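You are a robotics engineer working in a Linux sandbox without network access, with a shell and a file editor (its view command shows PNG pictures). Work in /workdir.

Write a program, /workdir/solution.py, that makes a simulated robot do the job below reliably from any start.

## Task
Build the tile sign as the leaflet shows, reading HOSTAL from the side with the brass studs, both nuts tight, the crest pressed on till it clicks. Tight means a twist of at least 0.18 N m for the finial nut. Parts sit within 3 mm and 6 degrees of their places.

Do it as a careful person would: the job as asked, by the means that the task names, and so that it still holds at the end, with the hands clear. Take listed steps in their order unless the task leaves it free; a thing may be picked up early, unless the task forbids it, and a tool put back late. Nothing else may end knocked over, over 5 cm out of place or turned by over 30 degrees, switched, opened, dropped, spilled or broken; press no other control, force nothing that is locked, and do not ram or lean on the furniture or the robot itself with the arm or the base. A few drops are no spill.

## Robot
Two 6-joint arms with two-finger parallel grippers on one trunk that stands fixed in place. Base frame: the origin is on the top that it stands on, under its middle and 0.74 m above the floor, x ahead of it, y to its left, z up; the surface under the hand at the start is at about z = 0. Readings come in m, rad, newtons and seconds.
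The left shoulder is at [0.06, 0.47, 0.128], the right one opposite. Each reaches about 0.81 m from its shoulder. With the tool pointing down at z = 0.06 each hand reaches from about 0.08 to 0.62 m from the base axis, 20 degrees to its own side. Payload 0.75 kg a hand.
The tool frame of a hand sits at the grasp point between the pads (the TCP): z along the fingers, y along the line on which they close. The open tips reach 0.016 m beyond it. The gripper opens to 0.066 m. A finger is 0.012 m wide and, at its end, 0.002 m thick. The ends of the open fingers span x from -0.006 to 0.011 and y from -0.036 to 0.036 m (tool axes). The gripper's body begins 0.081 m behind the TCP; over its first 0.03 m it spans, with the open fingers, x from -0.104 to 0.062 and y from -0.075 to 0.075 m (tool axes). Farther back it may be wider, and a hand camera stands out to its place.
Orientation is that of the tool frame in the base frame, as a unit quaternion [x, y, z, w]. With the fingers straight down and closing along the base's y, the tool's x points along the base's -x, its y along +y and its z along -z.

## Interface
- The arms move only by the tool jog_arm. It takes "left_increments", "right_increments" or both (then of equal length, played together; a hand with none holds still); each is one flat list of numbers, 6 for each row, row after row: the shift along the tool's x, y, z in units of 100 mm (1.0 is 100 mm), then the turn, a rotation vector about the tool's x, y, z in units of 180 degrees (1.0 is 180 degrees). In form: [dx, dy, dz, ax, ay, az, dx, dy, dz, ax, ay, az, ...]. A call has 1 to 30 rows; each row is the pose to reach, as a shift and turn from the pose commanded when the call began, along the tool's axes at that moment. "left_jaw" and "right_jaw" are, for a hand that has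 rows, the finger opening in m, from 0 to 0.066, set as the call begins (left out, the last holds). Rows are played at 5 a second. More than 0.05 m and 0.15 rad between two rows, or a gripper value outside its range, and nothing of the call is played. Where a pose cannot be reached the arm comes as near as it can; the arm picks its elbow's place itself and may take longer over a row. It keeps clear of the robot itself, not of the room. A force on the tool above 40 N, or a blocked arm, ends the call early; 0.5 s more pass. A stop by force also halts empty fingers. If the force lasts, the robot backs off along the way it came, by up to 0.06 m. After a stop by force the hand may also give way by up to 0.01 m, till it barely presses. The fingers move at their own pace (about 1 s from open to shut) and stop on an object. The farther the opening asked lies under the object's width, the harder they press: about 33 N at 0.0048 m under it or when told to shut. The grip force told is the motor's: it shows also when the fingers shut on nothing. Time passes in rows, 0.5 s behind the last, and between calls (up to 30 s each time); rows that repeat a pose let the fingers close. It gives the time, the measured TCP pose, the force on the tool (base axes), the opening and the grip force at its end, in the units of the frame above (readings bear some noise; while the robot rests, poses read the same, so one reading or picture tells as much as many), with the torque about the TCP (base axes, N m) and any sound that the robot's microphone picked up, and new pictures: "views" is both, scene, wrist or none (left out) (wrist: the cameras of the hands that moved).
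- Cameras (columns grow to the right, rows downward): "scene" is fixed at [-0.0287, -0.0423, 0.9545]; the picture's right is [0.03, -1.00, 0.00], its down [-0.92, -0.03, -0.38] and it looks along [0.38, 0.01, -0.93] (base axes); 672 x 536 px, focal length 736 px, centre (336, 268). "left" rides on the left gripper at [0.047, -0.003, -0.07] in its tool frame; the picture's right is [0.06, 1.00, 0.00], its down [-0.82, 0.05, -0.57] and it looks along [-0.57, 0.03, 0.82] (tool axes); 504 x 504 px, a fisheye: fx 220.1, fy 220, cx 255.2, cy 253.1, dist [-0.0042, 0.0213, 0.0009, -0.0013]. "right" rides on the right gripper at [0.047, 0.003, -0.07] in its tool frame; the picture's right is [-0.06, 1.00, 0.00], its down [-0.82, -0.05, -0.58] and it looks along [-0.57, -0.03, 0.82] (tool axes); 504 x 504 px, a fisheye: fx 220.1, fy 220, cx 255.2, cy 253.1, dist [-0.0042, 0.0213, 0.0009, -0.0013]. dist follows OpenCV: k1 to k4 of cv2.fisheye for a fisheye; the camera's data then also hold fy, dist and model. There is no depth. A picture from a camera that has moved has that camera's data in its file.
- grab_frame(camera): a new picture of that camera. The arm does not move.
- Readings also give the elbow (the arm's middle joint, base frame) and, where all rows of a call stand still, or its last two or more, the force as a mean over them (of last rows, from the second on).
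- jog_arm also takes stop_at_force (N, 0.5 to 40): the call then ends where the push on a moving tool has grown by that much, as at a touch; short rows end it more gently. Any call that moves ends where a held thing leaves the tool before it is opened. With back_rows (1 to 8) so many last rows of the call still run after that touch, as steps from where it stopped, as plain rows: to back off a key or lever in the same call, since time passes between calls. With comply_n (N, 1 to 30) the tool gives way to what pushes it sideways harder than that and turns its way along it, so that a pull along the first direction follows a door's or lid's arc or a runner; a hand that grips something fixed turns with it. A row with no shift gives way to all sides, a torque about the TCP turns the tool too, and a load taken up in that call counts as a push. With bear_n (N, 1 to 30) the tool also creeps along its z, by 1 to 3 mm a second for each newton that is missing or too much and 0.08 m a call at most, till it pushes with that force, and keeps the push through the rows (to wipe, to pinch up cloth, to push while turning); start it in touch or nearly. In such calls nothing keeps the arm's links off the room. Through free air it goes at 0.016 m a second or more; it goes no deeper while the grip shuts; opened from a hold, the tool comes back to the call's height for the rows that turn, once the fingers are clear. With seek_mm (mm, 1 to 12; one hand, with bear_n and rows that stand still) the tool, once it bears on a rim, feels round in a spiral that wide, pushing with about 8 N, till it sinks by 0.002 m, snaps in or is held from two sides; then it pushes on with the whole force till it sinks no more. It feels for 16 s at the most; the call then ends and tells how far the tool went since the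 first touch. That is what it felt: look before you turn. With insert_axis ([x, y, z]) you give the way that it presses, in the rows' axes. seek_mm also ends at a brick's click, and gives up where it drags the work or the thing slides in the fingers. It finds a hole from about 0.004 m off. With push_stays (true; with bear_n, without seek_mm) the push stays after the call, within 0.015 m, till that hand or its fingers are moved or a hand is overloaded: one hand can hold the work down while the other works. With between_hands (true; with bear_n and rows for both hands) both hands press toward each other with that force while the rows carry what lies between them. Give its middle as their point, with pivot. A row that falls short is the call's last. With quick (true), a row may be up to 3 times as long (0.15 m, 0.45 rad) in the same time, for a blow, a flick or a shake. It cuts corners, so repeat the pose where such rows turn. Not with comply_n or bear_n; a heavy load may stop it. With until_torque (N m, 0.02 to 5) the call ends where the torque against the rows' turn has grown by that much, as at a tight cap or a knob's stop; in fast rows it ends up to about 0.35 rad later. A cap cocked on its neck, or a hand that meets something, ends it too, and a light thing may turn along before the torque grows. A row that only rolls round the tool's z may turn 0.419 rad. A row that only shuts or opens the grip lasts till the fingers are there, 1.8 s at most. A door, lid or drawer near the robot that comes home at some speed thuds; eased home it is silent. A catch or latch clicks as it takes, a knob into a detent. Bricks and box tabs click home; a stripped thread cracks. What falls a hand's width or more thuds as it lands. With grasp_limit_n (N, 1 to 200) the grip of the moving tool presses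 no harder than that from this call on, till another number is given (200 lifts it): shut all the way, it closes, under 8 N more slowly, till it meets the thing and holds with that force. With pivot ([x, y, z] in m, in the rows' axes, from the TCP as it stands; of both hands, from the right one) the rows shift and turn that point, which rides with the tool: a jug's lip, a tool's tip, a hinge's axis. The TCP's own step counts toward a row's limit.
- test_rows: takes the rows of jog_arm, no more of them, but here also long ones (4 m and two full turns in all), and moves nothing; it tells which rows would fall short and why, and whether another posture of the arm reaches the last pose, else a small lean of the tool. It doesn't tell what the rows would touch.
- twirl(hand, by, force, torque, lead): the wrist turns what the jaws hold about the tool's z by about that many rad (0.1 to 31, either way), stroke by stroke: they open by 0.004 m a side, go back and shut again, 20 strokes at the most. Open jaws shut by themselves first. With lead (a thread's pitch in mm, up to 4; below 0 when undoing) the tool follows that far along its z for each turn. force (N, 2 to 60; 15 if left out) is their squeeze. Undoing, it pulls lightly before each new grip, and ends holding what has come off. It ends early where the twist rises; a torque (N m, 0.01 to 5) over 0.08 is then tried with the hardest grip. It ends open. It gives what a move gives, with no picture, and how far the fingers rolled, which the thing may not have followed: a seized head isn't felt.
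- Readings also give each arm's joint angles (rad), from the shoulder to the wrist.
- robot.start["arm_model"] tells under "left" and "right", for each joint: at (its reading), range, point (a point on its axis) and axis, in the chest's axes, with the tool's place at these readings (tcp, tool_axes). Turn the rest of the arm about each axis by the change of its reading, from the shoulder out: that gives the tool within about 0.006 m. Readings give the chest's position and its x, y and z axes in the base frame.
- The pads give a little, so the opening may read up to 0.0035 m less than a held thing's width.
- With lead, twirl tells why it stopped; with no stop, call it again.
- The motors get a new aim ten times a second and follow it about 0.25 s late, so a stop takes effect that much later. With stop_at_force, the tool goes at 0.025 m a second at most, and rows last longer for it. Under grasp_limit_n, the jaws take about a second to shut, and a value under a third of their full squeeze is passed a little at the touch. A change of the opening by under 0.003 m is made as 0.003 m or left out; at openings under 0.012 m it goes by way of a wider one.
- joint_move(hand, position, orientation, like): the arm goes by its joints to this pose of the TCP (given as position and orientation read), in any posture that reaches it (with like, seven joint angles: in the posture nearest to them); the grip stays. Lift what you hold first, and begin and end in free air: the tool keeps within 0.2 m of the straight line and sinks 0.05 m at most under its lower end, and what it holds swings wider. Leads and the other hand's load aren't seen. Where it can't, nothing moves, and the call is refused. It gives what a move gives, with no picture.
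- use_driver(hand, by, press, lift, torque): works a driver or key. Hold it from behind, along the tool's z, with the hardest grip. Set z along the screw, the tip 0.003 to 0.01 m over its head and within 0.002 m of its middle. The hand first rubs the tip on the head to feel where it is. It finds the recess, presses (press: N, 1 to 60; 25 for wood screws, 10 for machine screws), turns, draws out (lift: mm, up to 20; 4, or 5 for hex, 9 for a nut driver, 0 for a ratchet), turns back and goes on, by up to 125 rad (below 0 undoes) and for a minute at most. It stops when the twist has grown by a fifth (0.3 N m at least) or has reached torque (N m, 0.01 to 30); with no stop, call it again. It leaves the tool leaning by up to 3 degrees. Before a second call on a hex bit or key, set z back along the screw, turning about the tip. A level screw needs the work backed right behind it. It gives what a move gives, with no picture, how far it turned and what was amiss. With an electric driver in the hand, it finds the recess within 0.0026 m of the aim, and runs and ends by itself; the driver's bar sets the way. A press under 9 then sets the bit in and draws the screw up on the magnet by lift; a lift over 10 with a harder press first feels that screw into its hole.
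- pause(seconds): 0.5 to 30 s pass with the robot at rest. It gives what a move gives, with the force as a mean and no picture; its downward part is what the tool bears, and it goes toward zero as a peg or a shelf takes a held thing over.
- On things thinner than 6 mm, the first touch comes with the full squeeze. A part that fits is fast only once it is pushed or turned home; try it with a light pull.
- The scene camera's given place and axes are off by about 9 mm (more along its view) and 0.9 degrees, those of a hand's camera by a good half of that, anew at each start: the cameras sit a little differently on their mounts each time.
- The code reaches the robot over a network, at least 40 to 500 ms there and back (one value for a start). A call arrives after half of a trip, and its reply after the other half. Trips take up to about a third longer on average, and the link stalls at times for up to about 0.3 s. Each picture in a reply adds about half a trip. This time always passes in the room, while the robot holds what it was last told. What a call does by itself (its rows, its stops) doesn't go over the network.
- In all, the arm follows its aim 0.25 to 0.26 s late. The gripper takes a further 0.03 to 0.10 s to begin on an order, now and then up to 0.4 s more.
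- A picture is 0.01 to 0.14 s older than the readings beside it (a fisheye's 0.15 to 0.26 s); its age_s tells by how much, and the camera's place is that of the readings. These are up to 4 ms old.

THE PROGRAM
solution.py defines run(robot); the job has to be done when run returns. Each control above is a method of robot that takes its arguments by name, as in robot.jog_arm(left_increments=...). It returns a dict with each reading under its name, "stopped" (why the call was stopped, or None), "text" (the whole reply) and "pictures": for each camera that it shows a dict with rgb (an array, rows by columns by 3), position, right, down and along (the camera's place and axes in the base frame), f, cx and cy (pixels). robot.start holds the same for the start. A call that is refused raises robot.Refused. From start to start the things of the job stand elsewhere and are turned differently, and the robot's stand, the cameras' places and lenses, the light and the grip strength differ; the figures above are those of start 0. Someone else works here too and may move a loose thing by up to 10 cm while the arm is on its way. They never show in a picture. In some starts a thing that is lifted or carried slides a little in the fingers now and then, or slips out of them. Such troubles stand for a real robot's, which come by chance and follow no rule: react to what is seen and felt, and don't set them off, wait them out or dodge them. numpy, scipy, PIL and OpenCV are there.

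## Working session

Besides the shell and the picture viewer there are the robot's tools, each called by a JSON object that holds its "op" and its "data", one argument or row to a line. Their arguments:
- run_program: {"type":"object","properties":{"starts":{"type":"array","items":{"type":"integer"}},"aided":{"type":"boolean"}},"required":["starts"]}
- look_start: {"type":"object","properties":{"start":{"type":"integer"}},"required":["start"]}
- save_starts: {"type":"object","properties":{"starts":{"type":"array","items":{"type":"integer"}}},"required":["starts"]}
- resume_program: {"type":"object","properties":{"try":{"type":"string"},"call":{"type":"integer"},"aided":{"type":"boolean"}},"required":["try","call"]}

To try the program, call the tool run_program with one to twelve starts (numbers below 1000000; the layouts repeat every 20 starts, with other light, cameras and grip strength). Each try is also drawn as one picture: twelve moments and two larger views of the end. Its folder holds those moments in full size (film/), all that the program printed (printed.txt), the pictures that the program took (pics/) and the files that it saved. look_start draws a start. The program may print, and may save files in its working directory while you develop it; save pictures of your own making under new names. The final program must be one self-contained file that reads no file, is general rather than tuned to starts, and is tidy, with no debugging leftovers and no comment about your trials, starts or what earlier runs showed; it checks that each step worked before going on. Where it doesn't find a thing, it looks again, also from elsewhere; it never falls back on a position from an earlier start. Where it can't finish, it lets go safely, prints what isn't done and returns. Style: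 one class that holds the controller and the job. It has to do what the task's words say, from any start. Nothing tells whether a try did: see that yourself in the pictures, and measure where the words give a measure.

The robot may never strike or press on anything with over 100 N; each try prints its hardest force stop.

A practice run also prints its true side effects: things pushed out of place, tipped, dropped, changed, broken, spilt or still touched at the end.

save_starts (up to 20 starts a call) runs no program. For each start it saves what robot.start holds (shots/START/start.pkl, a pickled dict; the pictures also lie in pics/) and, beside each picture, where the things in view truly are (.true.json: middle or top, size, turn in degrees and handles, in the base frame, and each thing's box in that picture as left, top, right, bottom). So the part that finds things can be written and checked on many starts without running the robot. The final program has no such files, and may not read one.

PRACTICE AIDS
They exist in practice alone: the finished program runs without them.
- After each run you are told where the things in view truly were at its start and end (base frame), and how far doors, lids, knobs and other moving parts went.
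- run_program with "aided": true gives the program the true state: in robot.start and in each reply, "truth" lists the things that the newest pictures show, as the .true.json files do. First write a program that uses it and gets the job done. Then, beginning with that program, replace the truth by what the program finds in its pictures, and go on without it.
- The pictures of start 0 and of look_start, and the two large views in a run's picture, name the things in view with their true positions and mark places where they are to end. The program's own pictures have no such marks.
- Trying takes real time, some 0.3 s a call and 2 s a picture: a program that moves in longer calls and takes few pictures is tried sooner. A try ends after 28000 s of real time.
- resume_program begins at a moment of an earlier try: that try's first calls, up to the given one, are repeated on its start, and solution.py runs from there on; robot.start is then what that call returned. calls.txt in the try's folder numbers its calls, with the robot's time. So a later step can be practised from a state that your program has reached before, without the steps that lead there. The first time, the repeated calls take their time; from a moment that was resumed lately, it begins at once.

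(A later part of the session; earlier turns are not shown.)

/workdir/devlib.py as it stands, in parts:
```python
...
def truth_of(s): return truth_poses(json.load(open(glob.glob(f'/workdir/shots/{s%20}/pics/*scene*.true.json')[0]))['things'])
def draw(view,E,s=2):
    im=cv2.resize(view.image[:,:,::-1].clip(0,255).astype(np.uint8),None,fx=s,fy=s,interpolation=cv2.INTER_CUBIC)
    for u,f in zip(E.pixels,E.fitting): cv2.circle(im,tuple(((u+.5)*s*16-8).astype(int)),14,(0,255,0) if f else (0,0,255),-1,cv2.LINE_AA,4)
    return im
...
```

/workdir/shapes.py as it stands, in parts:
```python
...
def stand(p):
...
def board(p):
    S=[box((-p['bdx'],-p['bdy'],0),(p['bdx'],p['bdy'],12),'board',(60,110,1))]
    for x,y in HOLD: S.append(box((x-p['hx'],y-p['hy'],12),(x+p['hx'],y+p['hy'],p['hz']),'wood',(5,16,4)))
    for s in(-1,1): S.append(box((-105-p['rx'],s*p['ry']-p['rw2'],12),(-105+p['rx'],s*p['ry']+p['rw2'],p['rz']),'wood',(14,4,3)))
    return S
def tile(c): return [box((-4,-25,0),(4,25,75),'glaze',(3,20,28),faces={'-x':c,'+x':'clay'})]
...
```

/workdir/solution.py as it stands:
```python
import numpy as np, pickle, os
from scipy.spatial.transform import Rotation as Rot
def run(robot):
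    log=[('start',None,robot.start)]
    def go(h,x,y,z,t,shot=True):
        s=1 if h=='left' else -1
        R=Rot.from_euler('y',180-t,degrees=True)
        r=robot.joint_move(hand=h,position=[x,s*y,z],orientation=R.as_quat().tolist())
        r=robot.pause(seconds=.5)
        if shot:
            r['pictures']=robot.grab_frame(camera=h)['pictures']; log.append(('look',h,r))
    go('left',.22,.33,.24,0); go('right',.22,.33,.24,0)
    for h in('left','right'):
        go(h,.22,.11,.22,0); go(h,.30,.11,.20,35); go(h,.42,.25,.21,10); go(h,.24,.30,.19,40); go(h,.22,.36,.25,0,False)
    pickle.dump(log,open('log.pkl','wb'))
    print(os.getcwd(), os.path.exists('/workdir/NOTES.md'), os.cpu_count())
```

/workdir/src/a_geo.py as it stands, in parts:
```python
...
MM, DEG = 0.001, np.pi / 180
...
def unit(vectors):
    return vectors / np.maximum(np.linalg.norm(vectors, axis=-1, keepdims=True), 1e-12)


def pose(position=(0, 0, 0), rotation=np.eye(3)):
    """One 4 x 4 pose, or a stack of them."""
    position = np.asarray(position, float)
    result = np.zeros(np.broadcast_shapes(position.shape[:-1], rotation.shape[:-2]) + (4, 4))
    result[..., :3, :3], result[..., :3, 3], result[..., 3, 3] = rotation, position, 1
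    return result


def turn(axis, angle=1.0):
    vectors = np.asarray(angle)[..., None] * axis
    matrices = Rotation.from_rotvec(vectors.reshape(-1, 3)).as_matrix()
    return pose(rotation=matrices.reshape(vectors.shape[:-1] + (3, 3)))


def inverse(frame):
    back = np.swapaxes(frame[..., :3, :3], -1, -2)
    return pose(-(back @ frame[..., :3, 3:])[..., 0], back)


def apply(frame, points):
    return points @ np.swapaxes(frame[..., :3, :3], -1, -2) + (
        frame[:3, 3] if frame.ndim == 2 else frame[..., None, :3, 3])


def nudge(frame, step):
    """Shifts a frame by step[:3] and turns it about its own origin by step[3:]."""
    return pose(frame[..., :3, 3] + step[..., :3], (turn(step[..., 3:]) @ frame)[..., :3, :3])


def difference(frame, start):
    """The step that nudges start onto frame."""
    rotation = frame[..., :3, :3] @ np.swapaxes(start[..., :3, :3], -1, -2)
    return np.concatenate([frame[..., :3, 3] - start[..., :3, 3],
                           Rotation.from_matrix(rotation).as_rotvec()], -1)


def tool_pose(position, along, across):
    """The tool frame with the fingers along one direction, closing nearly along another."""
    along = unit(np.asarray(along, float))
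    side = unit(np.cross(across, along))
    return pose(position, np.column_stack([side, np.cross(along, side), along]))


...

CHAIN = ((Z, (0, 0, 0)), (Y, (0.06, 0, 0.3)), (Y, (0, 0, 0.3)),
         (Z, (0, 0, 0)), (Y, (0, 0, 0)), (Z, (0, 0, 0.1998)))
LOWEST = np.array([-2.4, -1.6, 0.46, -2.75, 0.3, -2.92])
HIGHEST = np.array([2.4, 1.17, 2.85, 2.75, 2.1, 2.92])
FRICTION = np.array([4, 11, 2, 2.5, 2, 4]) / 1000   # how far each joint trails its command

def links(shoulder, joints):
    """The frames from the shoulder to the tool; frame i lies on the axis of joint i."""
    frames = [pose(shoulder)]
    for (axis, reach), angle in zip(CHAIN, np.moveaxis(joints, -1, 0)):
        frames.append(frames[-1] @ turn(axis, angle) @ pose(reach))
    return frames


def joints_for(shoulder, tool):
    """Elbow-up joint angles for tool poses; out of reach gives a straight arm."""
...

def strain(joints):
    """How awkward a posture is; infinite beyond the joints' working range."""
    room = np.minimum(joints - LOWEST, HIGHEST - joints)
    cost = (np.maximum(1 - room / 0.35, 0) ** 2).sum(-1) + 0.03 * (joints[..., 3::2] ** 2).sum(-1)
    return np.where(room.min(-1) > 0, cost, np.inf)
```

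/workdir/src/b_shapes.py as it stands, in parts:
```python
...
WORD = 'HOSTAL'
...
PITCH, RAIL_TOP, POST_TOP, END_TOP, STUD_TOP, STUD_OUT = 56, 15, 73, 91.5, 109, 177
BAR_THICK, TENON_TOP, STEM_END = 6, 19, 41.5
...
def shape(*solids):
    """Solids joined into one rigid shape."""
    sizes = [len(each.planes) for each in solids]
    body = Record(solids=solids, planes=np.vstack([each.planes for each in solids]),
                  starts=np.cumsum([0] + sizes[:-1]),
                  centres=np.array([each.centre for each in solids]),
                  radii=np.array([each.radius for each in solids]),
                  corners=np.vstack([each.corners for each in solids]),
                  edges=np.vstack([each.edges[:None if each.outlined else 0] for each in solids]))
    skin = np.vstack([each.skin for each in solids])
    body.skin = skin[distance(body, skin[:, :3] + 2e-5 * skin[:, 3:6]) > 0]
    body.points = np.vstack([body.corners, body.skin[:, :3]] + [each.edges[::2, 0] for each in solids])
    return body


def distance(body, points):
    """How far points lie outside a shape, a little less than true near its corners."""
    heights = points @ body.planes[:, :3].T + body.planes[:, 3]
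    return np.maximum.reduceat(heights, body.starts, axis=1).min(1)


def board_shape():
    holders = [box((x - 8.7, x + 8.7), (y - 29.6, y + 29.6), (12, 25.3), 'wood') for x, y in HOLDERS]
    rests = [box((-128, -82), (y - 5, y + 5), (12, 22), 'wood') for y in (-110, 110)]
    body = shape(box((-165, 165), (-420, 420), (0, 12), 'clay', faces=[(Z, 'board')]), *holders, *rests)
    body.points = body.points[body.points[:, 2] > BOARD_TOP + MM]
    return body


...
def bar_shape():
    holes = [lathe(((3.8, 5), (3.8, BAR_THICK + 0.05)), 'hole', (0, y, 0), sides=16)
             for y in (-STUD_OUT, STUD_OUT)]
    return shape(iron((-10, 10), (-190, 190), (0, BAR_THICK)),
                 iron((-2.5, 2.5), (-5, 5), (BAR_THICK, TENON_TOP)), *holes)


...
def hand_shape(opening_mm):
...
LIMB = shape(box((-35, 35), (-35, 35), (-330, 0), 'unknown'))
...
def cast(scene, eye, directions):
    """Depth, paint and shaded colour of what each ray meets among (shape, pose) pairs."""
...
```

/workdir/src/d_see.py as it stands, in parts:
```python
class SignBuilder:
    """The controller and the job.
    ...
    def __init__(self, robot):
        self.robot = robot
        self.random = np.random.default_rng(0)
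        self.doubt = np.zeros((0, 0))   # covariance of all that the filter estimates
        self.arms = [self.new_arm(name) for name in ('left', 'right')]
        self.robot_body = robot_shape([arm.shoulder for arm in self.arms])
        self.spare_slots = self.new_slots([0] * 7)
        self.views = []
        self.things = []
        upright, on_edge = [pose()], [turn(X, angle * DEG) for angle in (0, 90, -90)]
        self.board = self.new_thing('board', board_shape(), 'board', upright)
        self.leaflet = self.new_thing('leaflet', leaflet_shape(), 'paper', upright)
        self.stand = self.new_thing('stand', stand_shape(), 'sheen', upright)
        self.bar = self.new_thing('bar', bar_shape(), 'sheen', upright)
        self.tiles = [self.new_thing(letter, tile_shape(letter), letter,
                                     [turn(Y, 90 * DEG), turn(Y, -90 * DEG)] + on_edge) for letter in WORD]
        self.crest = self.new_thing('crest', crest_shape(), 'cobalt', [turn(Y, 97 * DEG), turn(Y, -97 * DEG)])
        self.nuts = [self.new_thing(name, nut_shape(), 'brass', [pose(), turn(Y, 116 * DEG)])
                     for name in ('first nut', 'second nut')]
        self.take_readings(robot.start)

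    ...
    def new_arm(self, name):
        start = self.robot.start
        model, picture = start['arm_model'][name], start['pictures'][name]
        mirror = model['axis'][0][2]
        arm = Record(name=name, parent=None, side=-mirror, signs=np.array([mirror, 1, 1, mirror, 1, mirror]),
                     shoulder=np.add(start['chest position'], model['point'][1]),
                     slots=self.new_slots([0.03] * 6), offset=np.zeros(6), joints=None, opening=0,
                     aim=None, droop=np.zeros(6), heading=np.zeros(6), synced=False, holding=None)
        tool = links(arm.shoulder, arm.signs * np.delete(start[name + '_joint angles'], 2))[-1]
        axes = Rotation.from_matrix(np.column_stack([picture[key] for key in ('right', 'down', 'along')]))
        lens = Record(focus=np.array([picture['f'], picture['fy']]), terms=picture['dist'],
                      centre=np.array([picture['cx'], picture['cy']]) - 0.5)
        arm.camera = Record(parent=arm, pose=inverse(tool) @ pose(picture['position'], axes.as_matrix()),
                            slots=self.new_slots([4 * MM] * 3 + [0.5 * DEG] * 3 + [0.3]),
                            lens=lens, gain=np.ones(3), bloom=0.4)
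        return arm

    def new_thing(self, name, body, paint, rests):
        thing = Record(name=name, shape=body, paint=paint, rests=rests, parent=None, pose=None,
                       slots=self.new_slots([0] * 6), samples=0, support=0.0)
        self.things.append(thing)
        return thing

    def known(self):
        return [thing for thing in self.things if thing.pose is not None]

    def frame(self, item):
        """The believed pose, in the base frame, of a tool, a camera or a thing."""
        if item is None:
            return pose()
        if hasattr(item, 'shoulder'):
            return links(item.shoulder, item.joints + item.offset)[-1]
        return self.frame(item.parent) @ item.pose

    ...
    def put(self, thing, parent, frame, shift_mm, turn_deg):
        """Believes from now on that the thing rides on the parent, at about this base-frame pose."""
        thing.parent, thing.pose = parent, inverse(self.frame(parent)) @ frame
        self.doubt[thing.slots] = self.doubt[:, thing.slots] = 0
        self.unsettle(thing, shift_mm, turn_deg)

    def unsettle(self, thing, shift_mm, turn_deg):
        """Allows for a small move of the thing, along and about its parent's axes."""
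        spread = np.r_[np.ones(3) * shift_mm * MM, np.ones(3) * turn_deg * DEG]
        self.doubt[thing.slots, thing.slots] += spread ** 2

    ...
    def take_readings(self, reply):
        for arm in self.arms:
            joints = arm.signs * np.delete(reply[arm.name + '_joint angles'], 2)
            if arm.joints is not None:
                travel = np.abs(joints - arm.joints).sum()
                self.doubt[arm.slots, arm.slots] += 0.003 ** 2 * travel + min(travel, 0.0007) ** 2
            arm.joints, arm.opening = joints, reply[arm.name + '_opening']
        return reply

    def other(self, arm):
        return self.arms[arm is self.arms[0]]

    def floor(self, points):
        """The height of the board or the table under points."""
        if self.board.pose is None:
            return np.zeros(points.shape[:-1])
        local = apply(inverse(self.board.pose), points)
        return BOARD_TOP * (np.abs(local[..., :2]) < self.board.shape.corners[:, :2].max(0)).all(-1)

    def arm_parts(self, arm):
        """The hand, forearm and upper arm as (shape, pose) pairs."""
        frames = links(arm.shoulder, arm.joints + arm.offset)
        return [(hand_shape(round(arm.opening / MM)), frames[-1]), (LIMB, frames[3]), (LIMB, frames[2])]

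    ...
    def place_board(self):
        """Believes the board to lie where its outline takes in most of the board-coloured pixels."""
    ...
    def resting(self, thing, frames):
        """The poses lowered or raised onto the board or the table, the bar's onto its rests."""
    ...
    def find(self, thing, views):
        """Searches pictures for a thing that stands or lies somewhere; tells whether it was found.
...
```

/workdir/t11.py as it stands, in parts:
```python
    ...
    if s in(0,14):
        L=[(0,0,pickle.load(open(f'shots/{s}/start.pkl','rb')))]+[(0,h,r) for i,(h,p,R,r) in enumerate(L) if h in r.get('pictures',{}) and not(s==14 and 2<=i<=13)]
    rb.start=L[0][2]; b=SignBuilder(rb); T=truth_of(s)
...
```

```bash
cd /workdir; cat > t13.py <<'E'
exec(''.join(open(f'src/{f}.py').read() for f in('a_geo','b_shapes','d_see'))+open('devlib.py').read())
class Fake: pass
for s in (4,6):
    L=pickle.load(open(f'runs/009_start{s}/log.pkl','rb')); rb=Fake(); rb.start=L[0][2]
    b=SignBuilder(rb)
    for k,h,r in L[1:]:
        b.take_readings(r); a=b.arms[h=='right']; F=b.frame(a); p=r['pictures'][h]
        cam=pose(p['position'],Rotation.from_matrix(np.column_stack([p[k] for k in('right','down','along')])).as_matrix())
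        T=pose(r[h+'_position'],Rotation.from_quat(r[h+'_orientation']).as_matrix())
        print(h[0],(difference(inverse(T)@cam,a.camera.pose)*1000).round(1),((joints_for(a.shoulder,T)-a.joints)*1000).round(1))
E
python t13.py
```

```text
l [ 0.2 -0.1  0.4 -0.8  2.   0.6] [-0.5 -1.2  0.7 -0.6 -1.1  0.5]
r [-0.5  0.1 -0.   2.   2.2 -1. ] [ 0.8 -3.   2.3 -1.3 -1.7  0.9]
l [ 0.  -0.5  0.2 -1.9  2.3  0.6] [-0.2 -2.1  2.9  1.1 -1.9 -1.2]
l [ 0.4 -0.4  0.6 -0.4  3.   0.9] [-1.3 -1.7 -0.1  1.2  0.6 -0.4]
l [ 0.2 -0.2  0.4  0.5  2.4  1.3] [-0.8  0.1  0.5  1.9 -0.  -1.7]
l [ 0.3 -0.6  0.3 -1.3  2.6  1.1] [ 0.8 -2.7  2.4 -0.2 -2.1 -1.2]
r [-0.3 -0.1  0.   0.8  0.8 -1.4] [ 0.2 -0.5  0.5 -1.1 -0.1  1.2]
r [-0.2 -0.   0.3  2.5 -0.8 -1.8] [-1.5 -1.7  2.5 -0.1  0.   0.8]
r [-0.6  0.2  0.1  0.9  1.2 -0.5] [-0.5 -1.3  2.7 -2.4 -1.4 -0.5]
r [-0.2 -0.   0.1  0.4  1.1 -1.6] [-0.2  0.1  1.6 -0.9  0.2  2.8]
l [-0.2 -0.3 -0.2  0.9  1.5  1.4] [ 0.3 -2.7  3.3  0.4 -1.5 -1.6]
r [-0.3  0.5  0.7  1.2  2.3 -1.9] [-0.2 -1.6  1.7 -0.9 -1.3  0.7]
l [-0.4 -0.4 -0.4 -0.1  2.2  0.3] [-1.7 -1.5  1.9  2.  -2.6 -0.7]
l [-0.2 -0.1 -0.2 -0.   1.   0.9] [-1.  -0.3  2.7  0.2  0.3 -1.5]
l [-0.3 -0.2 -0.2 -0.7  0.8  0.9] [ 0.4 -2.3  2.2  0.4 -1.1 -0.5]
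l [-0.3 -0.4 -0.1 -0.8  1.4  1.4] [-1.  -2.4  3.7  1.3  0.9 -3.5]
r [-0.4  0.6  0.5  0.4  1.3 -1.7] [ 0.3 -1.2  2.2 -0.9 -1.6 -0.7]
r [-0.3  0.7  0.6  0.8  2.2 -2.2] [-0.1 -2.8  3.5 -0.3 -3.7  1. ]
r [-0.3  0.5  0.6 -0.1  1.6 -2.8] [-0.3 -2.   1.  -0.6 -1.6  2.4]
r [-0.3  0.4  0.6  0.2  2.3 -2.3] [ 1.2 -0.6  2.1 -0.9 -0.9  2.4]
```

```bash
cd /workdir; python - <<'E'
s=open('src/a_geo.py').read()
s=s.replace("(Y, (0.06, 0, 0.3))","(Y, (0.05955, 0, 0.3))")
s=s.replace('''def strain(joints):''','''def evenly(shoulder, path, pace):
    """Postures along a path, so spaced that the tool goes `pace` at most from one to the next."""
    tools = links(shoulder, path)[-1]
    steps = np.linalg.norm(difference(tools[1:], tools[:-1]).reshape(-1, 2, 3), axis=2)
    marks = np.r_[0, np.cumsum((steps * (1, 0.3)).max(1) + 1e-9)]
    wanted = np.linspace(0, marks[-1], int(marks[-1] / pace) + 2)
    return np.column_stack([np.interp(wanted, marks, angles) for angles in path.T])


def strain(joints):''')
open('src/a_geo.py','w').write(s)

s=open('src/b_shapes.py').read()
s=s.replace('''    body.points = np.vstack([body.corners, body.skin[:, :3]] + [each.edges[::2, 0] for each in solids])
''','''    points = np.vstack([body.corners] + [each.edges[:, 0] for each in solids] + [body.skin[:, :3]])
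    body.points = points[np.unique(points // (4 * MM), axis=0, return_index=True)[1]]
''')
s=s.replace('''def board_shape():''','''def gap(body, frame, points):
    """The least distance from a shape to points, counted up to 5 cm."""
    local = apply(inverse(frame), points)
    near = ((local > body.corners.min(0) - 0.05) & (local < body.corners.max(0) + 0.05)).all(1)
    return distance(body, local[near]).min(initial=0.05) if near.any() else 0.05


def board_shape():''')
open('src/b_shapes.py','w').write(s)

s=open('src/d_see.py').read()
s=s.replace('''        tool = links(arm.shoulder, arm.signs * np.delete(start[name + '_joint angles'], 2))[-1]
''','''        tool = read_pose(start, name)
''')
s=s.replace('''            joints = arm.signs * np.delete(reply[arm.name + '_joint angles'], 2)
''','''            joints = joints_for(arm.shoulder, read_pose(reply, arm.name))
''')
s=s.replace("""'sheen', upright)
        self.bar = self.new_thing('bar', bar_shape(), 'sheen', upright)""","""'sheen', upright)
        self.bar = self.new_thing('bar', bar_shape(), 'sheen', upright, bar_grasps())""")
s=s.replace("turn(Y, -90 * DEG)] + on_edge) for letter in WORD]","turn(Y, -90 * DEG)] + on_edge, tile_grasps())\n                      for letter in WORD]")
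s=s.replace("[turn(Y, 97 * DEG), turn(Y, -97 * DEG)])","[turn(Y, 97 * DEG), turn(Y, -97 * DEG)],\n                                    crest_grasps())")
s=s.replace("[pose(), turn(Y, 116 * DEG)])","[pose(), turn(Y, 116 * DEG)], nut_grasps())")
s=s.replace('''    def new_thing(self, name, body, paint, rests):
        thing = Record(name=name, shape=body, paint=paint, rests=rests, parent=None, pose=None,''','''    def new_thing(self, name, body, paint, rests, grasps=()):
        thing = Record(name=name, shape=body, paint=paint, rests=rests, grasps=grasps, parent=None, pose=None,''')
s=s.replace("aim=None, droop","aim=None, width=0, droop")
open('src/d_see.py','w').write(s)

s=open('src/a_geo.py').read()
s=s.replace('''def links(shoulder''','''def read_pose(reply, hand):
    return pose(reply[hand + '_position'], Rotation.from_quat(reply[hand + '_orientation']).as_matrix())


def links(shoulder''')
open('src/a_geo.py','w').write(s)
E
cat > src/c_grasps.py <<'E'
# ------------------------------------------------------------------------------------ grasps

def pinches(point, along, across, width, depth, cost, final, aside=3):
    """Two grasps of a point `depth` short of the fingertips, with the camera on either side.

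    A final grasp is one with which the part can be fitted to the sign.
    """
    return [Record(pose=tool_pose(np.multiply(point, MM), along, flip * across) @ pose(
        np.array([-aside, 0, depth - 16]) * MM), width=width * MM, cost=cost, final=final) for flip in (1, -1)]


def slanted(axis, degrees):
    """Straight down, turned about an axis."""
    return apply(turn(axis, degrees * DEG), -Z)


def tile_grasps():
    grasps = []
    pads = ((0, 63), (11, 63), (-11, 63), (12, 45), (-12, 45), (12, 25), (-12, 25), (0, 12))
    for (y, z), tilt in itertools.product(pads, range(-180, 180, 15)):
        inward = slanted(X, tilt) @ unit(np.array([0, -y, 37.5 - z]))
        if inward > 0.4:
            grasps += pinches((0, y, z), slanted(X, tilt), X, 8, 10, 0.5 * (1 - inward) + abs(y) / 100, z > 60)
    for z, tilt in itertools.product((18, 37, 57), (-120, -90, -60, 60, 90, 120)):
        grasps += pinches((0, 0, z), slanted(Y, tilt), Y, 49.8, 2, 0.5, False)
    return grasps


def bar_grasps():
    return [grasp for y, tilt in itertools.product((0, -20, 20), (0, -15, 15, -30, 30))
            for grasp in pinches((0, y, 3), slanted(X, tilt), X, 20, 7, abs(y) / 20 + abs(tilt) / 30, True)]


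def nut_grasps():
    grasps = []
    for spin, tilt in itertools.product(turn(Z, np.arange(12) * 30 * DEG), (0, 30, 45, 60, 90, 116, 135)):
        grasps += pinches((0, 0, 7), apply(spin, slanted(Y, tilt)), apply(spin, Y), 26,
                          np.interp(tilt, (0, 45, 90), (5, 2.5, 6)), 0, tilt == 0, aside=3 * (tilt > 0))
    return grasps


def crest_grasps():
    grasps = []
    for tilt, spin in itertools.product(range(-135, 136, 15), (0, -30, 30, -60, 60)):
        about = turn(X, spin * DEG)
        grasps += pinches((0, 0, 0), apply(about, slanted(Y, tilt)), apply(about, Y), 52.4, 3.5,
                          abs(spin) / 60, spin == 0 and abs(tilt) <= 60)
    for spin in (0, -30, 30):
        grasps += pinches(-14 * slanted(X, spin), slanted(X, spin), X, 11, 9, abs(spin) / 60, True)
    return grasps


E
cat > src/e_move.py <<'E'
    # --------------------------------------------------------------------------------- moving

    def jog(self, arm, rows, **options):
        """Plays commanded postures in one call."""
        tools = links(arm.shoulder, np.vstack([arm.aim, rows]))[-1]
        steps = difference(inverse(tools[0]) @ tools[1:], pose()) / np.repeat((0.1, np.pi), 3)
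        options[arm.name + '_increments'] = steps.ravel().tolist()
        reply = self.take_readings(self.robot.jog_arm(**options))
        arm.aim = rows[-1]
        if reply['stopped'] or 'bear_n' in options:
            self.lose_aim(arm)
        return reply

    @staticmethod
    def lose_aim(arm):
        """After a move that ended by itself, the command can only be guessed from the readings."""
        arm.aim, arm.heading, arm.synced = arm.joints - arm.droop, np.zeros(6), False

    def synchronise(self, arm):
        """Makes the robot's commanded pose known again, by an absolute move on the spot."""
        self.lose_aim(arm)
        tool = links(arm.shoulder, arm.aim)[-1]
        self.take_readings(self.robot.joint_move(
            hand=arm.name, position=tool[:3, 3].tolist(), like=np.insert(arm.signs * arm.aim, 2, 0).tolist(),
            orientation=Rotation.from_matrix(tool[:3, :3]).as_quat().tolist()))
        arm.synced = True

    def follow(self, arm, path, pace, touching=False):
        """Follows closely spaced postures, commanding each joint ahead by its friction and droop.

        The droop is learned anew from where the arm comes to rest, unless it may touch something.
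        """
        commands, anchor = [arm.aim], path[0]
        for joints in path:
            moved = np.abs(joints - anchor) > 0.001
            arm.heading = np.where(moved, np.sign(joints - anchor), arm.heading)
            anchor = np.where(moved, joints, anchor)
            commands.append(joints - arm.droop + FRICTION * arm.heading)
        rows = np.vstack([evenly(arm.shoulder, np.array(commands), pace)[1:], commands[-1]])
        for first in range(0, len(rows), 22):
            reply = self.jog(arm, rows[first:first + 22])
            if reply['stopped']:
                raise RuntimeError(f'the {arm.name} arm was stopped: {reply["stopped"]}')
        if not touching:
            droop = arm.joints - arm.aim + FRICTION * arm.heading
            if np.abs(droop).max() > 0.12:
                self.lose_aim(arm)
                raise RuntimeError(f'the {arm.name} arm fell short of its aim')
            arm.droop = droop
        return reply

    def postures(self, arm, tools):
        """The joint readings at which the tool truly stands at poses."""
        return joints_for(arm.shoulder, tools) - arm.offset

    def reach(self, arm, tool, pace=0.008, touching=False):
        """Moves the tool in a straight line."""
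        start = self.frame(arm)
        path = self.postures(arm, nudge(start, np.linspace(0, 1, 25)[:, None] * difference(tool, start)))
        if np.abs(np.diff(path, axis=0)).max() > 0.1 or (np.abs(path - path.clip(LOWEST, HIGHEST)) > 0.12).any():
            raise RuntimeError(f'a pose is out of the {arm.name} arm\'s reach')
        return self.follow(arm, path, pace, touching)

    def set_jaws(self, arm, opening):
        return self.jog(arm, np.array([arm.aim] * 2), **{arm.name + '_jaw': float(np.clip(opening, 0, 0.066))})

    def obstacles(self, arm=None, without=None):
        """Points on all that stands about and, for a given arm, on the other arm and its load."""
        parts = [(thing.shape, self.frame(thing)) for thing in self.known()
                 if thing is not without and (arm is None or thing is not arm.holding)]
        parts += [(self.robot_body, pose())] + (self.arm_parts(self.other(arm)) if arm else [])
        return np.vstack([apply(frame, body.points) for body, frame in parts])

    def clearance(self, arm, joints, opening, obstacles, load=None):
        """The least gap between an arm in a posture, with its load, and obstacles or the floor."""
        frames = links(arm.shoulder, joints + arm.offset)
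        parts = [(hand_shape(round(opening / MM)), frames[-1]), (LIMB, frames[3])]
        parts += [(load.shape, frames[-1] @ load.pose)] if load else []
        corners = np.vstack([apply(frame, body.corners) for body, frame in parts])
        return min((corners[:, 2] - self.floor(corners)).min(), *[gap(*part, obstacles) for part in parts])

    def travel(self, arm, goal):
        """Moves through free air to a posture, over or round what is in the way."""
        if not arm.synced:
            self.synchronise(arm)
        room = functools.partial(self.clearance, arm, opening=arm.opening, obstacles=self.obstacles(arm),
                                 load=arm.holding)
        ends = np.array([arm.joints, goal])
        tight = np.array([room(joints) for joints in ends]) - 3 * MM
        lifts = np.array([(0, -1, 0, 0, np.cos(joints[3]), 0) for joints in ends])
        for attempt in range(120):
            height, stray = (0.12 * attempt, 0) if attempt < 5 else (self.random.uniform(0, 0.6), 0.1 + attempt / 250)
            vias = np.clip(ends + height * lifts + stray * self.random.normal(size=(2, 6)), LOWEST, HIGHEST)
            stops = [ends[0], *vias, ends[1]]
            path = np.vstack([np.linspace(start, end, 40) for start, end in zip(stops, stops[1:])])
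            checked = evenly(arm.shoulder, path, 0.02)
            way = np.linspace((0, 1), (1, 0), len(checked)) * 0.02 * (len(checked) - 1)
            needed = np.minimum((tight + 0.2 * way).min(1), 0.025)
            if all(room(checked[k]) >= needed[k] for k in self.random.permutation(len(checked))):
                return self.follow(arm, path, 0.02 if arm.holding else 0.035)
        raise RuntimeError(f'there is no free way for the {arm.name} arm')

    def hover(self, arm, x, y, z, tilt):
        """Takes the hand to a place on its own side, pointing down or tilted forward by some degrees."""
        goal = self.postures(arm, pose((x, arm.side * y, z)) @ turn(Y, np.pi - tilt * DEG))
        if np.abs(goal - arm.joints).max() > 0.08:
            self.travel(arm, goal)

    def park(self, arm):
        self.hover(arm, 0.22, 0.36, 0.25, 0)

    def watch(self, arm, point, keep_clear=np.zeros((0, 3))):
        """Takes a hand to where its camera has a close and open view of a point."""
        count = 600
        toward = unit(self.random.normal(size=(count, 3)) * (1, 1, 0.4) - 0.9 * Z)
        ranges = self.random.uniform(0.15, 0.3, count)
        eyes = point - ranges[:, None] * toward
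        tools = np.array([tool_pose(eye, along, self.random.normal(size=3)) for eye, along in zip(eyes, toward)])
        tools = tools @ pose(-arm.camera.pose[:3, 3])
        joints = self.postures(arm, tools)
        costs = strain(joints) + 12 * ranges + 0.1 * np.abs(joints - arm.joints).sum(1) + 4 * (toward[:, 2] + 0.6) ** 2
        obstacles = np.vstack([self.obstacles(arm), keep_clear])
        scene = [(thing.shape, self.frame(thing)) for thing in self.known()] + self.arm_parts(self.other(arm))
        for k in np.argsort(costs)[:np.isfinite(costs).sum()]:
            sights = unit(point + 0.012 * np.r_[np.eye(3), -np.eye(3)] - eyes[k])
            if (cast(scene, eyes[k], sights)[0] > ranges[k] - 0.045).all() and (
                    self.clearance(arm, joints[k], arm.opening, obstacles) > 0.04):
                self.travel(arm, joints[k])
                return True
        return False

    # ------------------------------------------------------------------------------- planning

    def fits(self, arm, tool, width, rise, obstacles):
        """Whether a hand can come to a grasp, and go straight up from it by `rise`."""
        tools = np.r_[tool @ pose(np.outer((0, -0.02, -0.055), Z)), pose(np.outer((0.5, 1), rise * Z)) @ tool]
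        joints = self.postures(arm, tools)
        return np.isfinite(strain(joints)).all() and np.ptp(joints, axis=0).max() < 1 and all(
            self.clearance(arm, each, min(width + 0.018, 0.066), obstacles) > MM for each in joints)

    @staticmethod
    def share(giving, taking):
        """Whether two hands can hold a thing by these grasps without coming near each other."""
        first, second = (hand_shape(round(min(grasp.width + 0.018, 0.066) / MM)) for grasp in (giving, taking))
        points = apply(inverse(giving.pose) @ taking.pose, second.points)
        body = second.points[:, 2] < -0.06
        return gap(first, pose(), points[~body]) > 4 * MM and gap(first, pose(), points[body]) > 0.025

    def stations(self, thing, obstacles):
        """Poses at which a thing may change grasp: lying on the board, and held in the air."""
        spots = apply(self.board.pose, self.random.uniform((-0.13, -0.36, 0), (0.12, 0.36, 0), (150, 3)))
        spots = spots[[np.linalg.norm(obstacles[:, :2] - spot[:2], axis=1).min() > 0.06 for spot in spots]]
        spots = np.tile(spots, (4, 1))[:80 * (thing.paint in ('brass', 'cobalt'))]
        lying = self.resting(thing, pose(spots) @ turn(Z, self.random.uniform(-np.pi, np.pi, len(spots))) @ thing.rests[0])
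        spots = self.random.uniform((0.24, -0.06, 0.22), (0.34, 0.06, 0.3), (300 * (thing is not self.bar), 3))
        return lying, pose(spots) @ turn(self.random.normal(size=spots.shape) * 1.3)

    def plan(self, thing, goals, rise):
        """The cheapest chain of holds that takes a thing to one of its goals.

        A hold is an arm, a grasp and the thing's pose. Holds come in pairs: where a grasp
        is taken and where it is given up. They are checked only when the search gets to them.
        """
        obstacles = self.obstacles(without=thing)
        holder = next((arm for arm in self.arms if arm.holding is thing), None)
        grasps = list(thing.grasps)
        if holder:
            grasps.append(Record(**{**vars(holder.grasp), 'pose': inverse(thing.pose)}))
        lying, held = self.stations(thing, obstacles)
        frames = np.r_[[self.frame(thing)], goals, lying, held]
        kinds = np.repeat(['start', 'goal', 'board', 'air'], (1, len(goals), len(lying), len(held)))
        poses = np.array([grasp.pose for grasp in grasps])
        tools = frames[:, None] @ poses
        awkward = np.array([grasp.cost for grasp in grasps]) / 2 + (kinds != 'air')[:, None] * (
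            (1 + tools[..., 2, 2]) + 0.3 * np.maximum(tools[..., 2, 0], 0))
        awkward[tools[..., 2, 3] - 0.2 * tools[..., 2, 2] < 0.11] = np.inf
        awkward[np.ix_(kinds == 'goal', [not grasp.final for grasp in grasps])] = np.inf
        costs = [strain(self.postures(arm, tools)) + awkward for arm in self.arms]
        facing = poses[:, :3, 2] @ poses[:, :3, 2].T
        crowding = np.where(facing < 0.1, 3 + 3 * (1 + facing) ** 2, np.inf)

        @functools.lru_cache(maxsize=None)
        def possible(side, grasp, station):
            return self.fits(self.arms[side], tools[station, grasp], grasps[grasp].width,
                             dict(goal=rise, air=0).get(kinds[station], 0.04), obstacles)

        endings = {}
        for side, grasp in np.ndindex(2, len(grasps)):
            options = sorted((costs[side][k, grasp], k) for k in np.flatnonzero(kinds == 'goal'))
            endings[side, grasp] = next(((cost, k) for cost, k in options[:2]
                                         if cost < np.inf and possible(side, grasp, k)), (np.inf, None))
        queue, visited = [], set()

        def consider(cost, holds):
            if cost < np.inf:
                heapq.heappush(queue, (cost + min(endings[holds[-1][:2]][0], 5), cost, holds))

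        for side, grasp in [(self.arms.index(holder), len(grasps) - 1)] if holder else endings:
            consider(0 if holder else costs[side][0, grasp], [(side, grasp, 0)])
        while queue:
            _, cost, holds = heapq.heappop(queue)
            side, grasp, station = holds[-1]
            if kinds[station] == 'goal':
                return [Record(arm=self.arms[side], grasp=grasps[grasp], frame=frames[station], kind=kinds[station])
                        for side, grasp, station in holds]
            if (side, grasp) in visited or (kinds[station] == 'air' and not self.share(grasps[holds[-2][1]], grasps[grasp])):
                continue
            if not (holder and station == 0 or all(possible(*hold) for hold in holds[-2:])):
                continue
            visited.add((side, grasp))
            ending, goal = endings[side, grasp]
            if goal is not None:
                heapq.heappush(queue, (cost + ending, cost + ending, holds + [(side, grasp, goal)]))
            for taker in (0, 1):
                totals = costs[side][:, grasp, None] + costs[taker] + np.select(
                    [kinds[:, None] == 'board', (kinds[:, None] == 'air') & (taker != side)], [3, crowding[grasp]], np.inf)
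                for taken, station in enumerate(totals.argmin(0)[:len(thing.grasps)]):
                    consider(cost + totals[station, taken], holds + [(side, grasp, station), (taker, taken, station)])
        raise RuntimeError(f'no chain of grasps takes the {thing.name} to its place')

E
cat > t14.py <<'E'
exec(''.join(open(f'src/{f}.py').read() for f in('a_geo','b_shapes','c_grasps','d_see','e_move'))+open('devlib.py').read())
class Fake: pass
for s in map(int,sys.argv[1:]):
    rb=Fake(); rb.start=pickle.load(open(f'shots/{s}/start.pkl','rb'))
    b=SignBuilder(rb); T=truth_of(s)
    if s==6: T['stand']=T['stand']@turn(Z,np.pi)
    for th in b.things: b.put(th,None if th is b.board else b.board,T[th.name],1,1)
    S=b.frame(b.stand); print('start',s,S[:2,3])
    jobs=[(t,[pose((0,(2.5-k)*PITCH*MM,RAIL_TOP*MM))],.09) for k,t in enumerate(b.tiles)]
    jobs+=[(b.bar,pose(END_TOP*MM*Z)@turn(Z,np.array([0,np.pi])),.04)]
    nuts=sorted(b.nuts,key=lambda n:apply(inverse(S),b.frame(n)[:3,3])[1])
    jobs+=[(n,pose(np.array([0,e*STUD_OUT,END_TOP+6])*MM)@turn(Z,np.arange(12)*30*DEG),.04) for n,e in zip(nuts,(-1,1))]
    jobs+=[(b.crest,[pose((END_TOP+6+STEM_END)*MM*Z)],.04)]
    for th,G,rise in jobs:
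        t=time.time()
        try:
            P=b.plan(th,S@np.array(G),rise)
            print('  ',th.name,' '.join(f"{h.arm.name[0]}:{h.kind}:{np.degrees(np.arccos(-(h.frame@h.grasp.pose)[2,2])):.0f}" for h in P),f'{time.time()-t:.1f}s')
        except RuntimeError as e: print('  ',e,f'{time.time()-t:.1f}s')
        b.put(th,b.stand,S@G[0],1,1)
E
python t14.py 0 4 6
```

```text
start 0 [ 0.356 -0.013]
   H l:start:0 l:goal:0 0.4s
   O r:start:30 r:goal:30 0.4s
   S r:start:15 r:goal:15 0.4s
   T l:start:15 l:goal:15 0.4s
   A l:start:30 l:goal:30 0.3s
   L r:start:0 r:goal:0 0.4s
   bar r:start:0 r:goal:0 0.5s
   second nut r:start:0 r:goal:0 0.3s
   first nut l:start:30 l:board:30 l:board:0 l:goal:0 0.4s
   crest l:start:7 l:board:7 l:board:52 l:goal:45 0.4s
start 4 [ 0.363 -0.129]
   H l:start:15 l:goal:15 0.4s
   O r:start:0 r:goal:0 0.3s
   S r:start:0 r:goal:0 0.4s
   T r:start:30 r:goal:30 0.4s
   A r:start:45 r:goal:45 0.4s
   L r:start:0 r:goal:0 0.4s
   bar r:start:0 r:goal:0 0.3s
   second nut r:start:0 r:goal:0 0.3s
   first nut l:start:19 l:air:49 r:air:87 r:board:0 l:board:0 l:goal:0 0.4s
   crest r:start:37 r:goal:60 0.2s
start 6 [0.335 0.052]
   H l:start:0 l:goal:nan 0.4s
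   O r:start:45 r:goal:45 0.4s
   S r:start:30 r:goal:30 0.4s
   T l:start:0 l:goal:nan 0.4s
   A l:start:15 l:goal:15 0.4s
   L r:start:0 r:goal:nan 0.4s
   bar l:start:0 l:goal:nan 0.4s
   second nut r:start:30 r:board:30 r:board:0 r:goal:nan 0.4s
   first nut l:start:0 l:goal:nan 0.3s
   crest l:start:8 l:board:8 l:board:52 l:goal:45 0.3s/workdir/t14.py:18: RuntimeWarning: invalid value encountered in arccos
  print('  ',th.name,' '.join(f"{h.arm.name[0]}:{h.kind}:{np.degrees(np.arccos(-(h.frame@h.grasp.pose)[2,2])):.0f}" for h in P),f'{time.time()-t:.1f}s')
```

```bash
cd /workdir; cat > src/f_job.py <<'E'
    # ------------------------------------------------------------------------------- handling

    def survey(self):
        """Looks over the table from several places, and finds the board and all that is on it."""
        for arm in self.arms:
            self.hover(arm, 0.22, 0.33, 0.24, 0)
            self.look(arm)
        self.place_board()
        self.views = []
        for arm in self.arms:
            self.look(arm)
        for arm in self.arms:
            for place in ((0.22, 0.11, 0.22, 0), (0.3, 0.11, 0.2, 35), (0.42, 0.25, 0.21, 10), (0.24, 0.3, 0.19, 40)):
                self.hover(arm, *place)
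                self.look(arm)
            self.park(arm)
        for thing in self.things[1:]:
            self.find(thing, self.views)

    def miss(self, arm, tool, points):
        """How far points that ride with the hand are from where a tool pose would put them."""
        return apply(self.frame(arm), points) - apply(tool, points)

    def settle(self, arm, tool, tolerance, points=np.array([0.01 * Z])):
        """Goes to a pose and corrects until the points are within a tolerance of their places."""
        for _ in range(6):
            self.reach(arm, tool)
            if np.linalg.norm(self.miss(arm, tool, points) * (1, 1, 0.6), axis=1).max() < tolerance:
                return True
        return False

    def take(self, arm, thing, grasp):
        """Closes a hand on a thing, wherever it stands or is held."""
        def backed(distance):
            return self.frame(thing) @ grasp.pose @ pose(-distance * Z)

        self.set_jaws(arm, grasp.width + 0.018)
        self.travel(arm, self.postures(arm, backed(0.055)))
        for distance in (0.028, 0.006):
            self.look(arm)
            self.settle(arm, backed(distance), 3 * MM)
        self.settle(arm, backed(0), 1.2 * MM)
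        self.set_jaws(arm, 0)
        if not -4.5 * MM < arm.opening - grasp.width < 2 * MM:
            raise RuntimeError(f'the fingers missed the {thing.name}')
        arm.holding, arm.grasp = thing, grasp
        believed = inverse(self.frame(arm)) @ self.frame(thing)
        slide = difference(believed, inverse(grasp.pose)) * (1, 0, 1, 0, 1, 0)
        self.put(thing, arm, self.frame(arm) @ nudge(inverse(grasp.pose), slide), (1.5, 1, 1.5), (1, 2, 1))

    def let_go(self, arm):
        """Opens a hand and draws it back along its fingers."""
        self.set_jaws(arm, arm.opening + 0.018)
        arm.holding = None
        self.reach(arm, self.frame(arm) @ pose(-0.055 * Z), 0.015)

    def insert_tile(self, arm, tile, goal):
        def raised(height):
            return pose(height * MM * Z) @ self.frame(self.stand) @ goal @ inverse(tile.pose)

        def foot():
            return apply(tile.pose, np.array([(0, -25, 0), (0, 25, 0)]) * MM)

        gates = [POST_TOP - RAIL_TOP] + [END_TOP - RAIL_TOP] * int(abs(goal[1, 3]) > 0.12)
        self.travel(arm, self.postures(arm, raised(92)))
        self.unsettle(tile, (2, 0.3, 2), (0.3, 3, 0.3))
        self.look(arm)
        self.watch(self.other(arm), apply(self.frame(self.stand) @ goal, 0.07 * Z), apply(
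            pose(-0.08 * Z) @ self.frame(arm), hand_shape(8).points))
        self.look(self.other(arm))
        gate = max(gates)
        for height, tolerance in ((8, 2), (3, 0.8)):
            self.settle(arm, raised(gate + height), tolerance * MM, foot())
            for eye in self.arms:
                self.look(eye)
        self.settle(arm, raised(gate + 1.5), 0.6 * MM, foot())
        self.reach(arm, raised(gate - 8), 0.003, touching=True)
        for eye in self.arms:
            self.look(eye)
        self.reach(arm, raised(-1), 0.006, touching=True)
        for eye in self.arms:
            self.look(eye)
        self.put(tile, self.stand, self.frame(tile), 1.5, 1)
        self.let_go(arm)
        self.look(arm)

    def build(self):
        self.stage('survey', self.survey)
        for index, tile in enumerate(self.tiles):
            self.stage(tile.name, lambda: self.one_tile(index, tile))

    def one_tile(self, index, tile):
        goal = pose(np.array([0, (2.5 - index) * PITCH, RAIL_TOP]) * MM)
        holds = self.plan(tile, [self.frame(self.stand) @ goal], 0.09)
        arm = holds[0].arm
        self.park(self.other(arm))
        self.take(arm, tile, holds[0].grasp)
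        self.reach(arm, pose(0.04 * Z) @ self.frame(arm), touching=True)
        self.insert_tile(arm, tile, goal)

    def stage(self, name, step):
        step()


def run(robot):
    SignBuilder(robot).build()
E
cat > harness.py <<'E'


# ======================================================================== development harness
import pickle, sys, time, json, glob, os, traceback
exec(open('/workdir/devlib.py').read())
np.set_printoptions(suppress=True, precision=1, linewidth=200)
CFG = json.load(open('/workdir/cfg.json'))
_log = open('log.txt', 'w')
def log(*w): print(*w, file=_log, flush=True)

class Counting:
    def __init__(self, robot, n=0):
        self._r, self.n, self.start, self.Refused, self.clock = robot, n, robot.start, robot.Refused, 0
    def __getattr__(self, name):
        def call(**kw):
            self.n += 1
            try: r = getattr(self._r, name)(**kw)
            except self.Refused as e:
                log('   REFUSED', name, e); raise
            self.clock = r.get('clock', self.clock); self.last = r
            extra = r['text'] if name == 'twirl' or 'bear_n' in kw or r['stopped'] or 'sound' in r['text'] or 'heard' in r['text'] else ''
            keys = {k: v for k, v in r.items() if not k.startswith(('left_', 'right_', 'chest', 'pictures', 'text', 'clock', 'taken', 'truth')) and v}
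            if extra or keys: log(f'   #{self.n}', name, keys, '|', ' / '.join(l for l in extra.splitlines() if not l.startswith(('left_', 'right_', 'chest', 'clock'))))
            return r
        return call

class Dev(SignBuilder):
    shots = 0
    def note(self, *w): log('      find', *w)
    def judge(self, E): self.E = E; SignBuilder.judge(E)
    def rel(self, thing):
        if self.stand.pose is None or thing.pose is None: return ''
        d = difference(inverse(self.frame(self.stand)) @ self.frame(thing), pose())
        return f'{thing.name}@{d[:3] / MM}{d[3:] / DEG}'
    def look(self, arm):
        self.E = None
        view = super().look(arm); self.shots += 1
        held = [a.holding for a in self.arms if a.holding]
        log(f'   #{self.robot.n} look{self.shots} {arm.name[0]}', ' '.join(f'{t.name[:5]}:{t.support*100:.0f}/{t.samples}' for t in self.known() if t.samples > 15 and (t.support < .6 or t in held or t is self.stand or t is getattr(self, 'focus', None))), *map(self.rel, held))
        os.makedirs('looks', exist_ok=True)
        if self.E is not None: cv2.imwrite(f'looks/{self.shots:03d}.jpg', draw(view, self.E)[:760], [1, 85])
        self.E = None
        return view
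    def reach(self, arm, tool, *a, **k):
        before = self.frame(arm); reply = super().reach(arm, tool, *a, **k)
        d = difference(self.frame(arm), tool); p = np.array([0, 0, .06, 1])
        log(f'   #{self.robot.n} reach {arm.name[0]} by{(tool - before)[:3, 3] / MM} err{d[:3] / MM}{d[3:] / DEG} q{(arm.joints - self.postures(arm, tool)) * 1000} F{np.array(reply[arm.name + "_wrist_force"])}')
        return reply
    def travel(self, arm, goal):
        reply = super().travel(arm, goal)
        log(f'   #{self.robot.n} travel {arm.name[0]} to{self.frame(arm)[:3, 3] / MM} q{np.round(goal / DEG)} droop{arm.droop * 1000}')
        return reply
    def set_jaws(self, arm, opening):
        reply = super().set_jaws(arm, opening)
        log(f'   #{self.robot.n} jaws {arm.name[0]} {opening / MM:.1f} -> {arm.opening / MM:.1f} {reply[arm.name + "_grip_force"]}N')
        return reply
    def plan(self, thing, *a):
        P = super().plan(thing, *a); self.focus = thing
        log('  plan', thing.name, ' '.join(f"{h.arm.name[0]}:{h.kind}:{np.degrees(np.arccos(np.clip(-(h.frame@h.grasp.pose)[2,2],-1,1))):.0f}" for h in P))
        return P
    def stage(self, name, step):
        if name in self.passed: return
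        if name == CFG.get('stop'): raise KeyboardInterrupt
        state = {k: v for k, v in vars(self).items() if k != 'robot'}
        for v in self.views: v.misfit = None
        if CFG.get('save') and name != 'survey': pickle.dump((self.robot.n, state), open(f'ck_{name.replace(" ", "_")}.pkl', 'wb'))
        log(f'== {name} at call {self.robot.n} clock {self.robot.clock} real {time.time() - self.t0:.0f}')
        result = step(); self.passed.append(name)
        return result

def run(robot):
    if CFG.get('resume'):
        n, state = pickle.load(open('/workdir/runs/' + CFG['resume'], 'rb'))
        b = Dev.__new__(Dev); vars(b).update(state); b.robot = Counting(robot, n)
        for t in b.things:
            make = dict(bar=bar_grasps, crest=crest_grasps).get(t.name, nut_grasps if 'nut' in t.name else tile_grasps if t.name in WORD else tuple)
            t.grasps = make()
    else:
        b = Dev(Counting(robot)); b.passed = []
    b.t0 = time.time()
    try: b.build()
    except KeyboardInterrupt: pass
    except Exception: log(traceback.format_exc()); print(traceback.format_exc()[-300:])
    log('end', *[b.rel(t) for t in b.things[3:]])
    print('calls', b.robot.n, 'looks', b.shots, 'real', round(time.time() - b.t0))
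E
cat > mk.sh <<'E'
#!/bin/bash
# usage: mk.sh '{"stop":"O","save":1}'  |  mk.sh final
cd /workdir
cat src/a_geo.py src/b_shapes.py src/c_grasps.py src/d_see.py src/e_move.py src/f_job.py > solution.py
if [ "$1" != final ]; then cat harness.py >> solution.py; echo "${1:-{\}}" > cfg.json; fi
python -c "import ast;ast.parse(open('solution.py').read())"
E
chmod +x mk.sh; ./mk.sh '{"stop":"S","save":1}'; cat cfg.json; tail -3 src/d_see.py
```

```text
{"stop":"S","save":1}
    def note(self, *words):
        pass
```

{"op": "run_program", "data": {
  "starts": [0]
}}

```text
start 0: the program ran to its end; ended at 188 s after 106 calls; force stops 0; side effects: none; picture: runs/010_start0/film.png
truly, at the start (base frame, m): sign stand middle [0.356, -0.013, 0.067], turned -90.0 degrees; blue letter tile middle [0.355, 0.327, 0.05], turned -90.0 degrees; yellow letter tile middle [0.407, -0.268, 0.05], turned -90.0 degrees; green letter tile middle [0.357, -0.353, 0.05], turned -90.0 degrees; orange letter tile middle [0.305, 0.242, 0.05], turned -90.0 degrees; red letter tile middle [0.405, 0.242, 0.05], turned -90.0 degrees; purple letter tile middle [0.307, -0.268, 0.05], turned -90.0 degrees; top bar middle [0.246, -0.014, 0.032], turned -90.0 degrees; finial nut middle [0.479, -0.019, 0.027], turned 121.0 degrees; finial nut middle [0.253, -0.342, 0.027], turned 8.0 degrees; flower crest middle [0.452, 0.073, 0.022], turned -149.0 degrees; beige work board middle [0.351, -0.013, 0.013], turned -90.0 degrees; tile sign leaflet middle [0.642, -0.049, 0.133], turned -88.0 degrees
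truly, at the end (base frame, m): sign stand middle [0.356, -0.013, 0.067], turned -90.0 degrees; blue letter tile middle [0.356, 0.127, 0.066], turned -90.0 degrees; yellow letter tile middle [0.355, 0.071, 0.066], turned -90.0 degrees; green letter tile middle [0.357, -0.353, 0.05], turned -90.0 degrees; orange letter tile middle [0.305, 0.242, 0.05], turned -90.0 degrees; red letter tile middle [0.405, 0.242, 0.05], turned -90.0 degrees; purple letter tile middle [0.307, -0.268, 0.05], turned -90.0 degrees; top bar middle [0.246, -0.014, 0.032], turned -90.0 degrees; finial nut middle [0.479, -0.019, 0.027], turned 121.0 degrees; finial nut middle [0.253, -0.342, 0.027], turned 8.0 degrees; flower crest middle [0.452, 0.073, 0.022], turned -149.0 degrees; beige work board middle [0.351, -0.013, 0.013], turned -90.0 degrees; tile sign leaflet middle [0.642, -0.049, 0.133], turned -88.0 degrees
calls 106 looks 38 real 120
```

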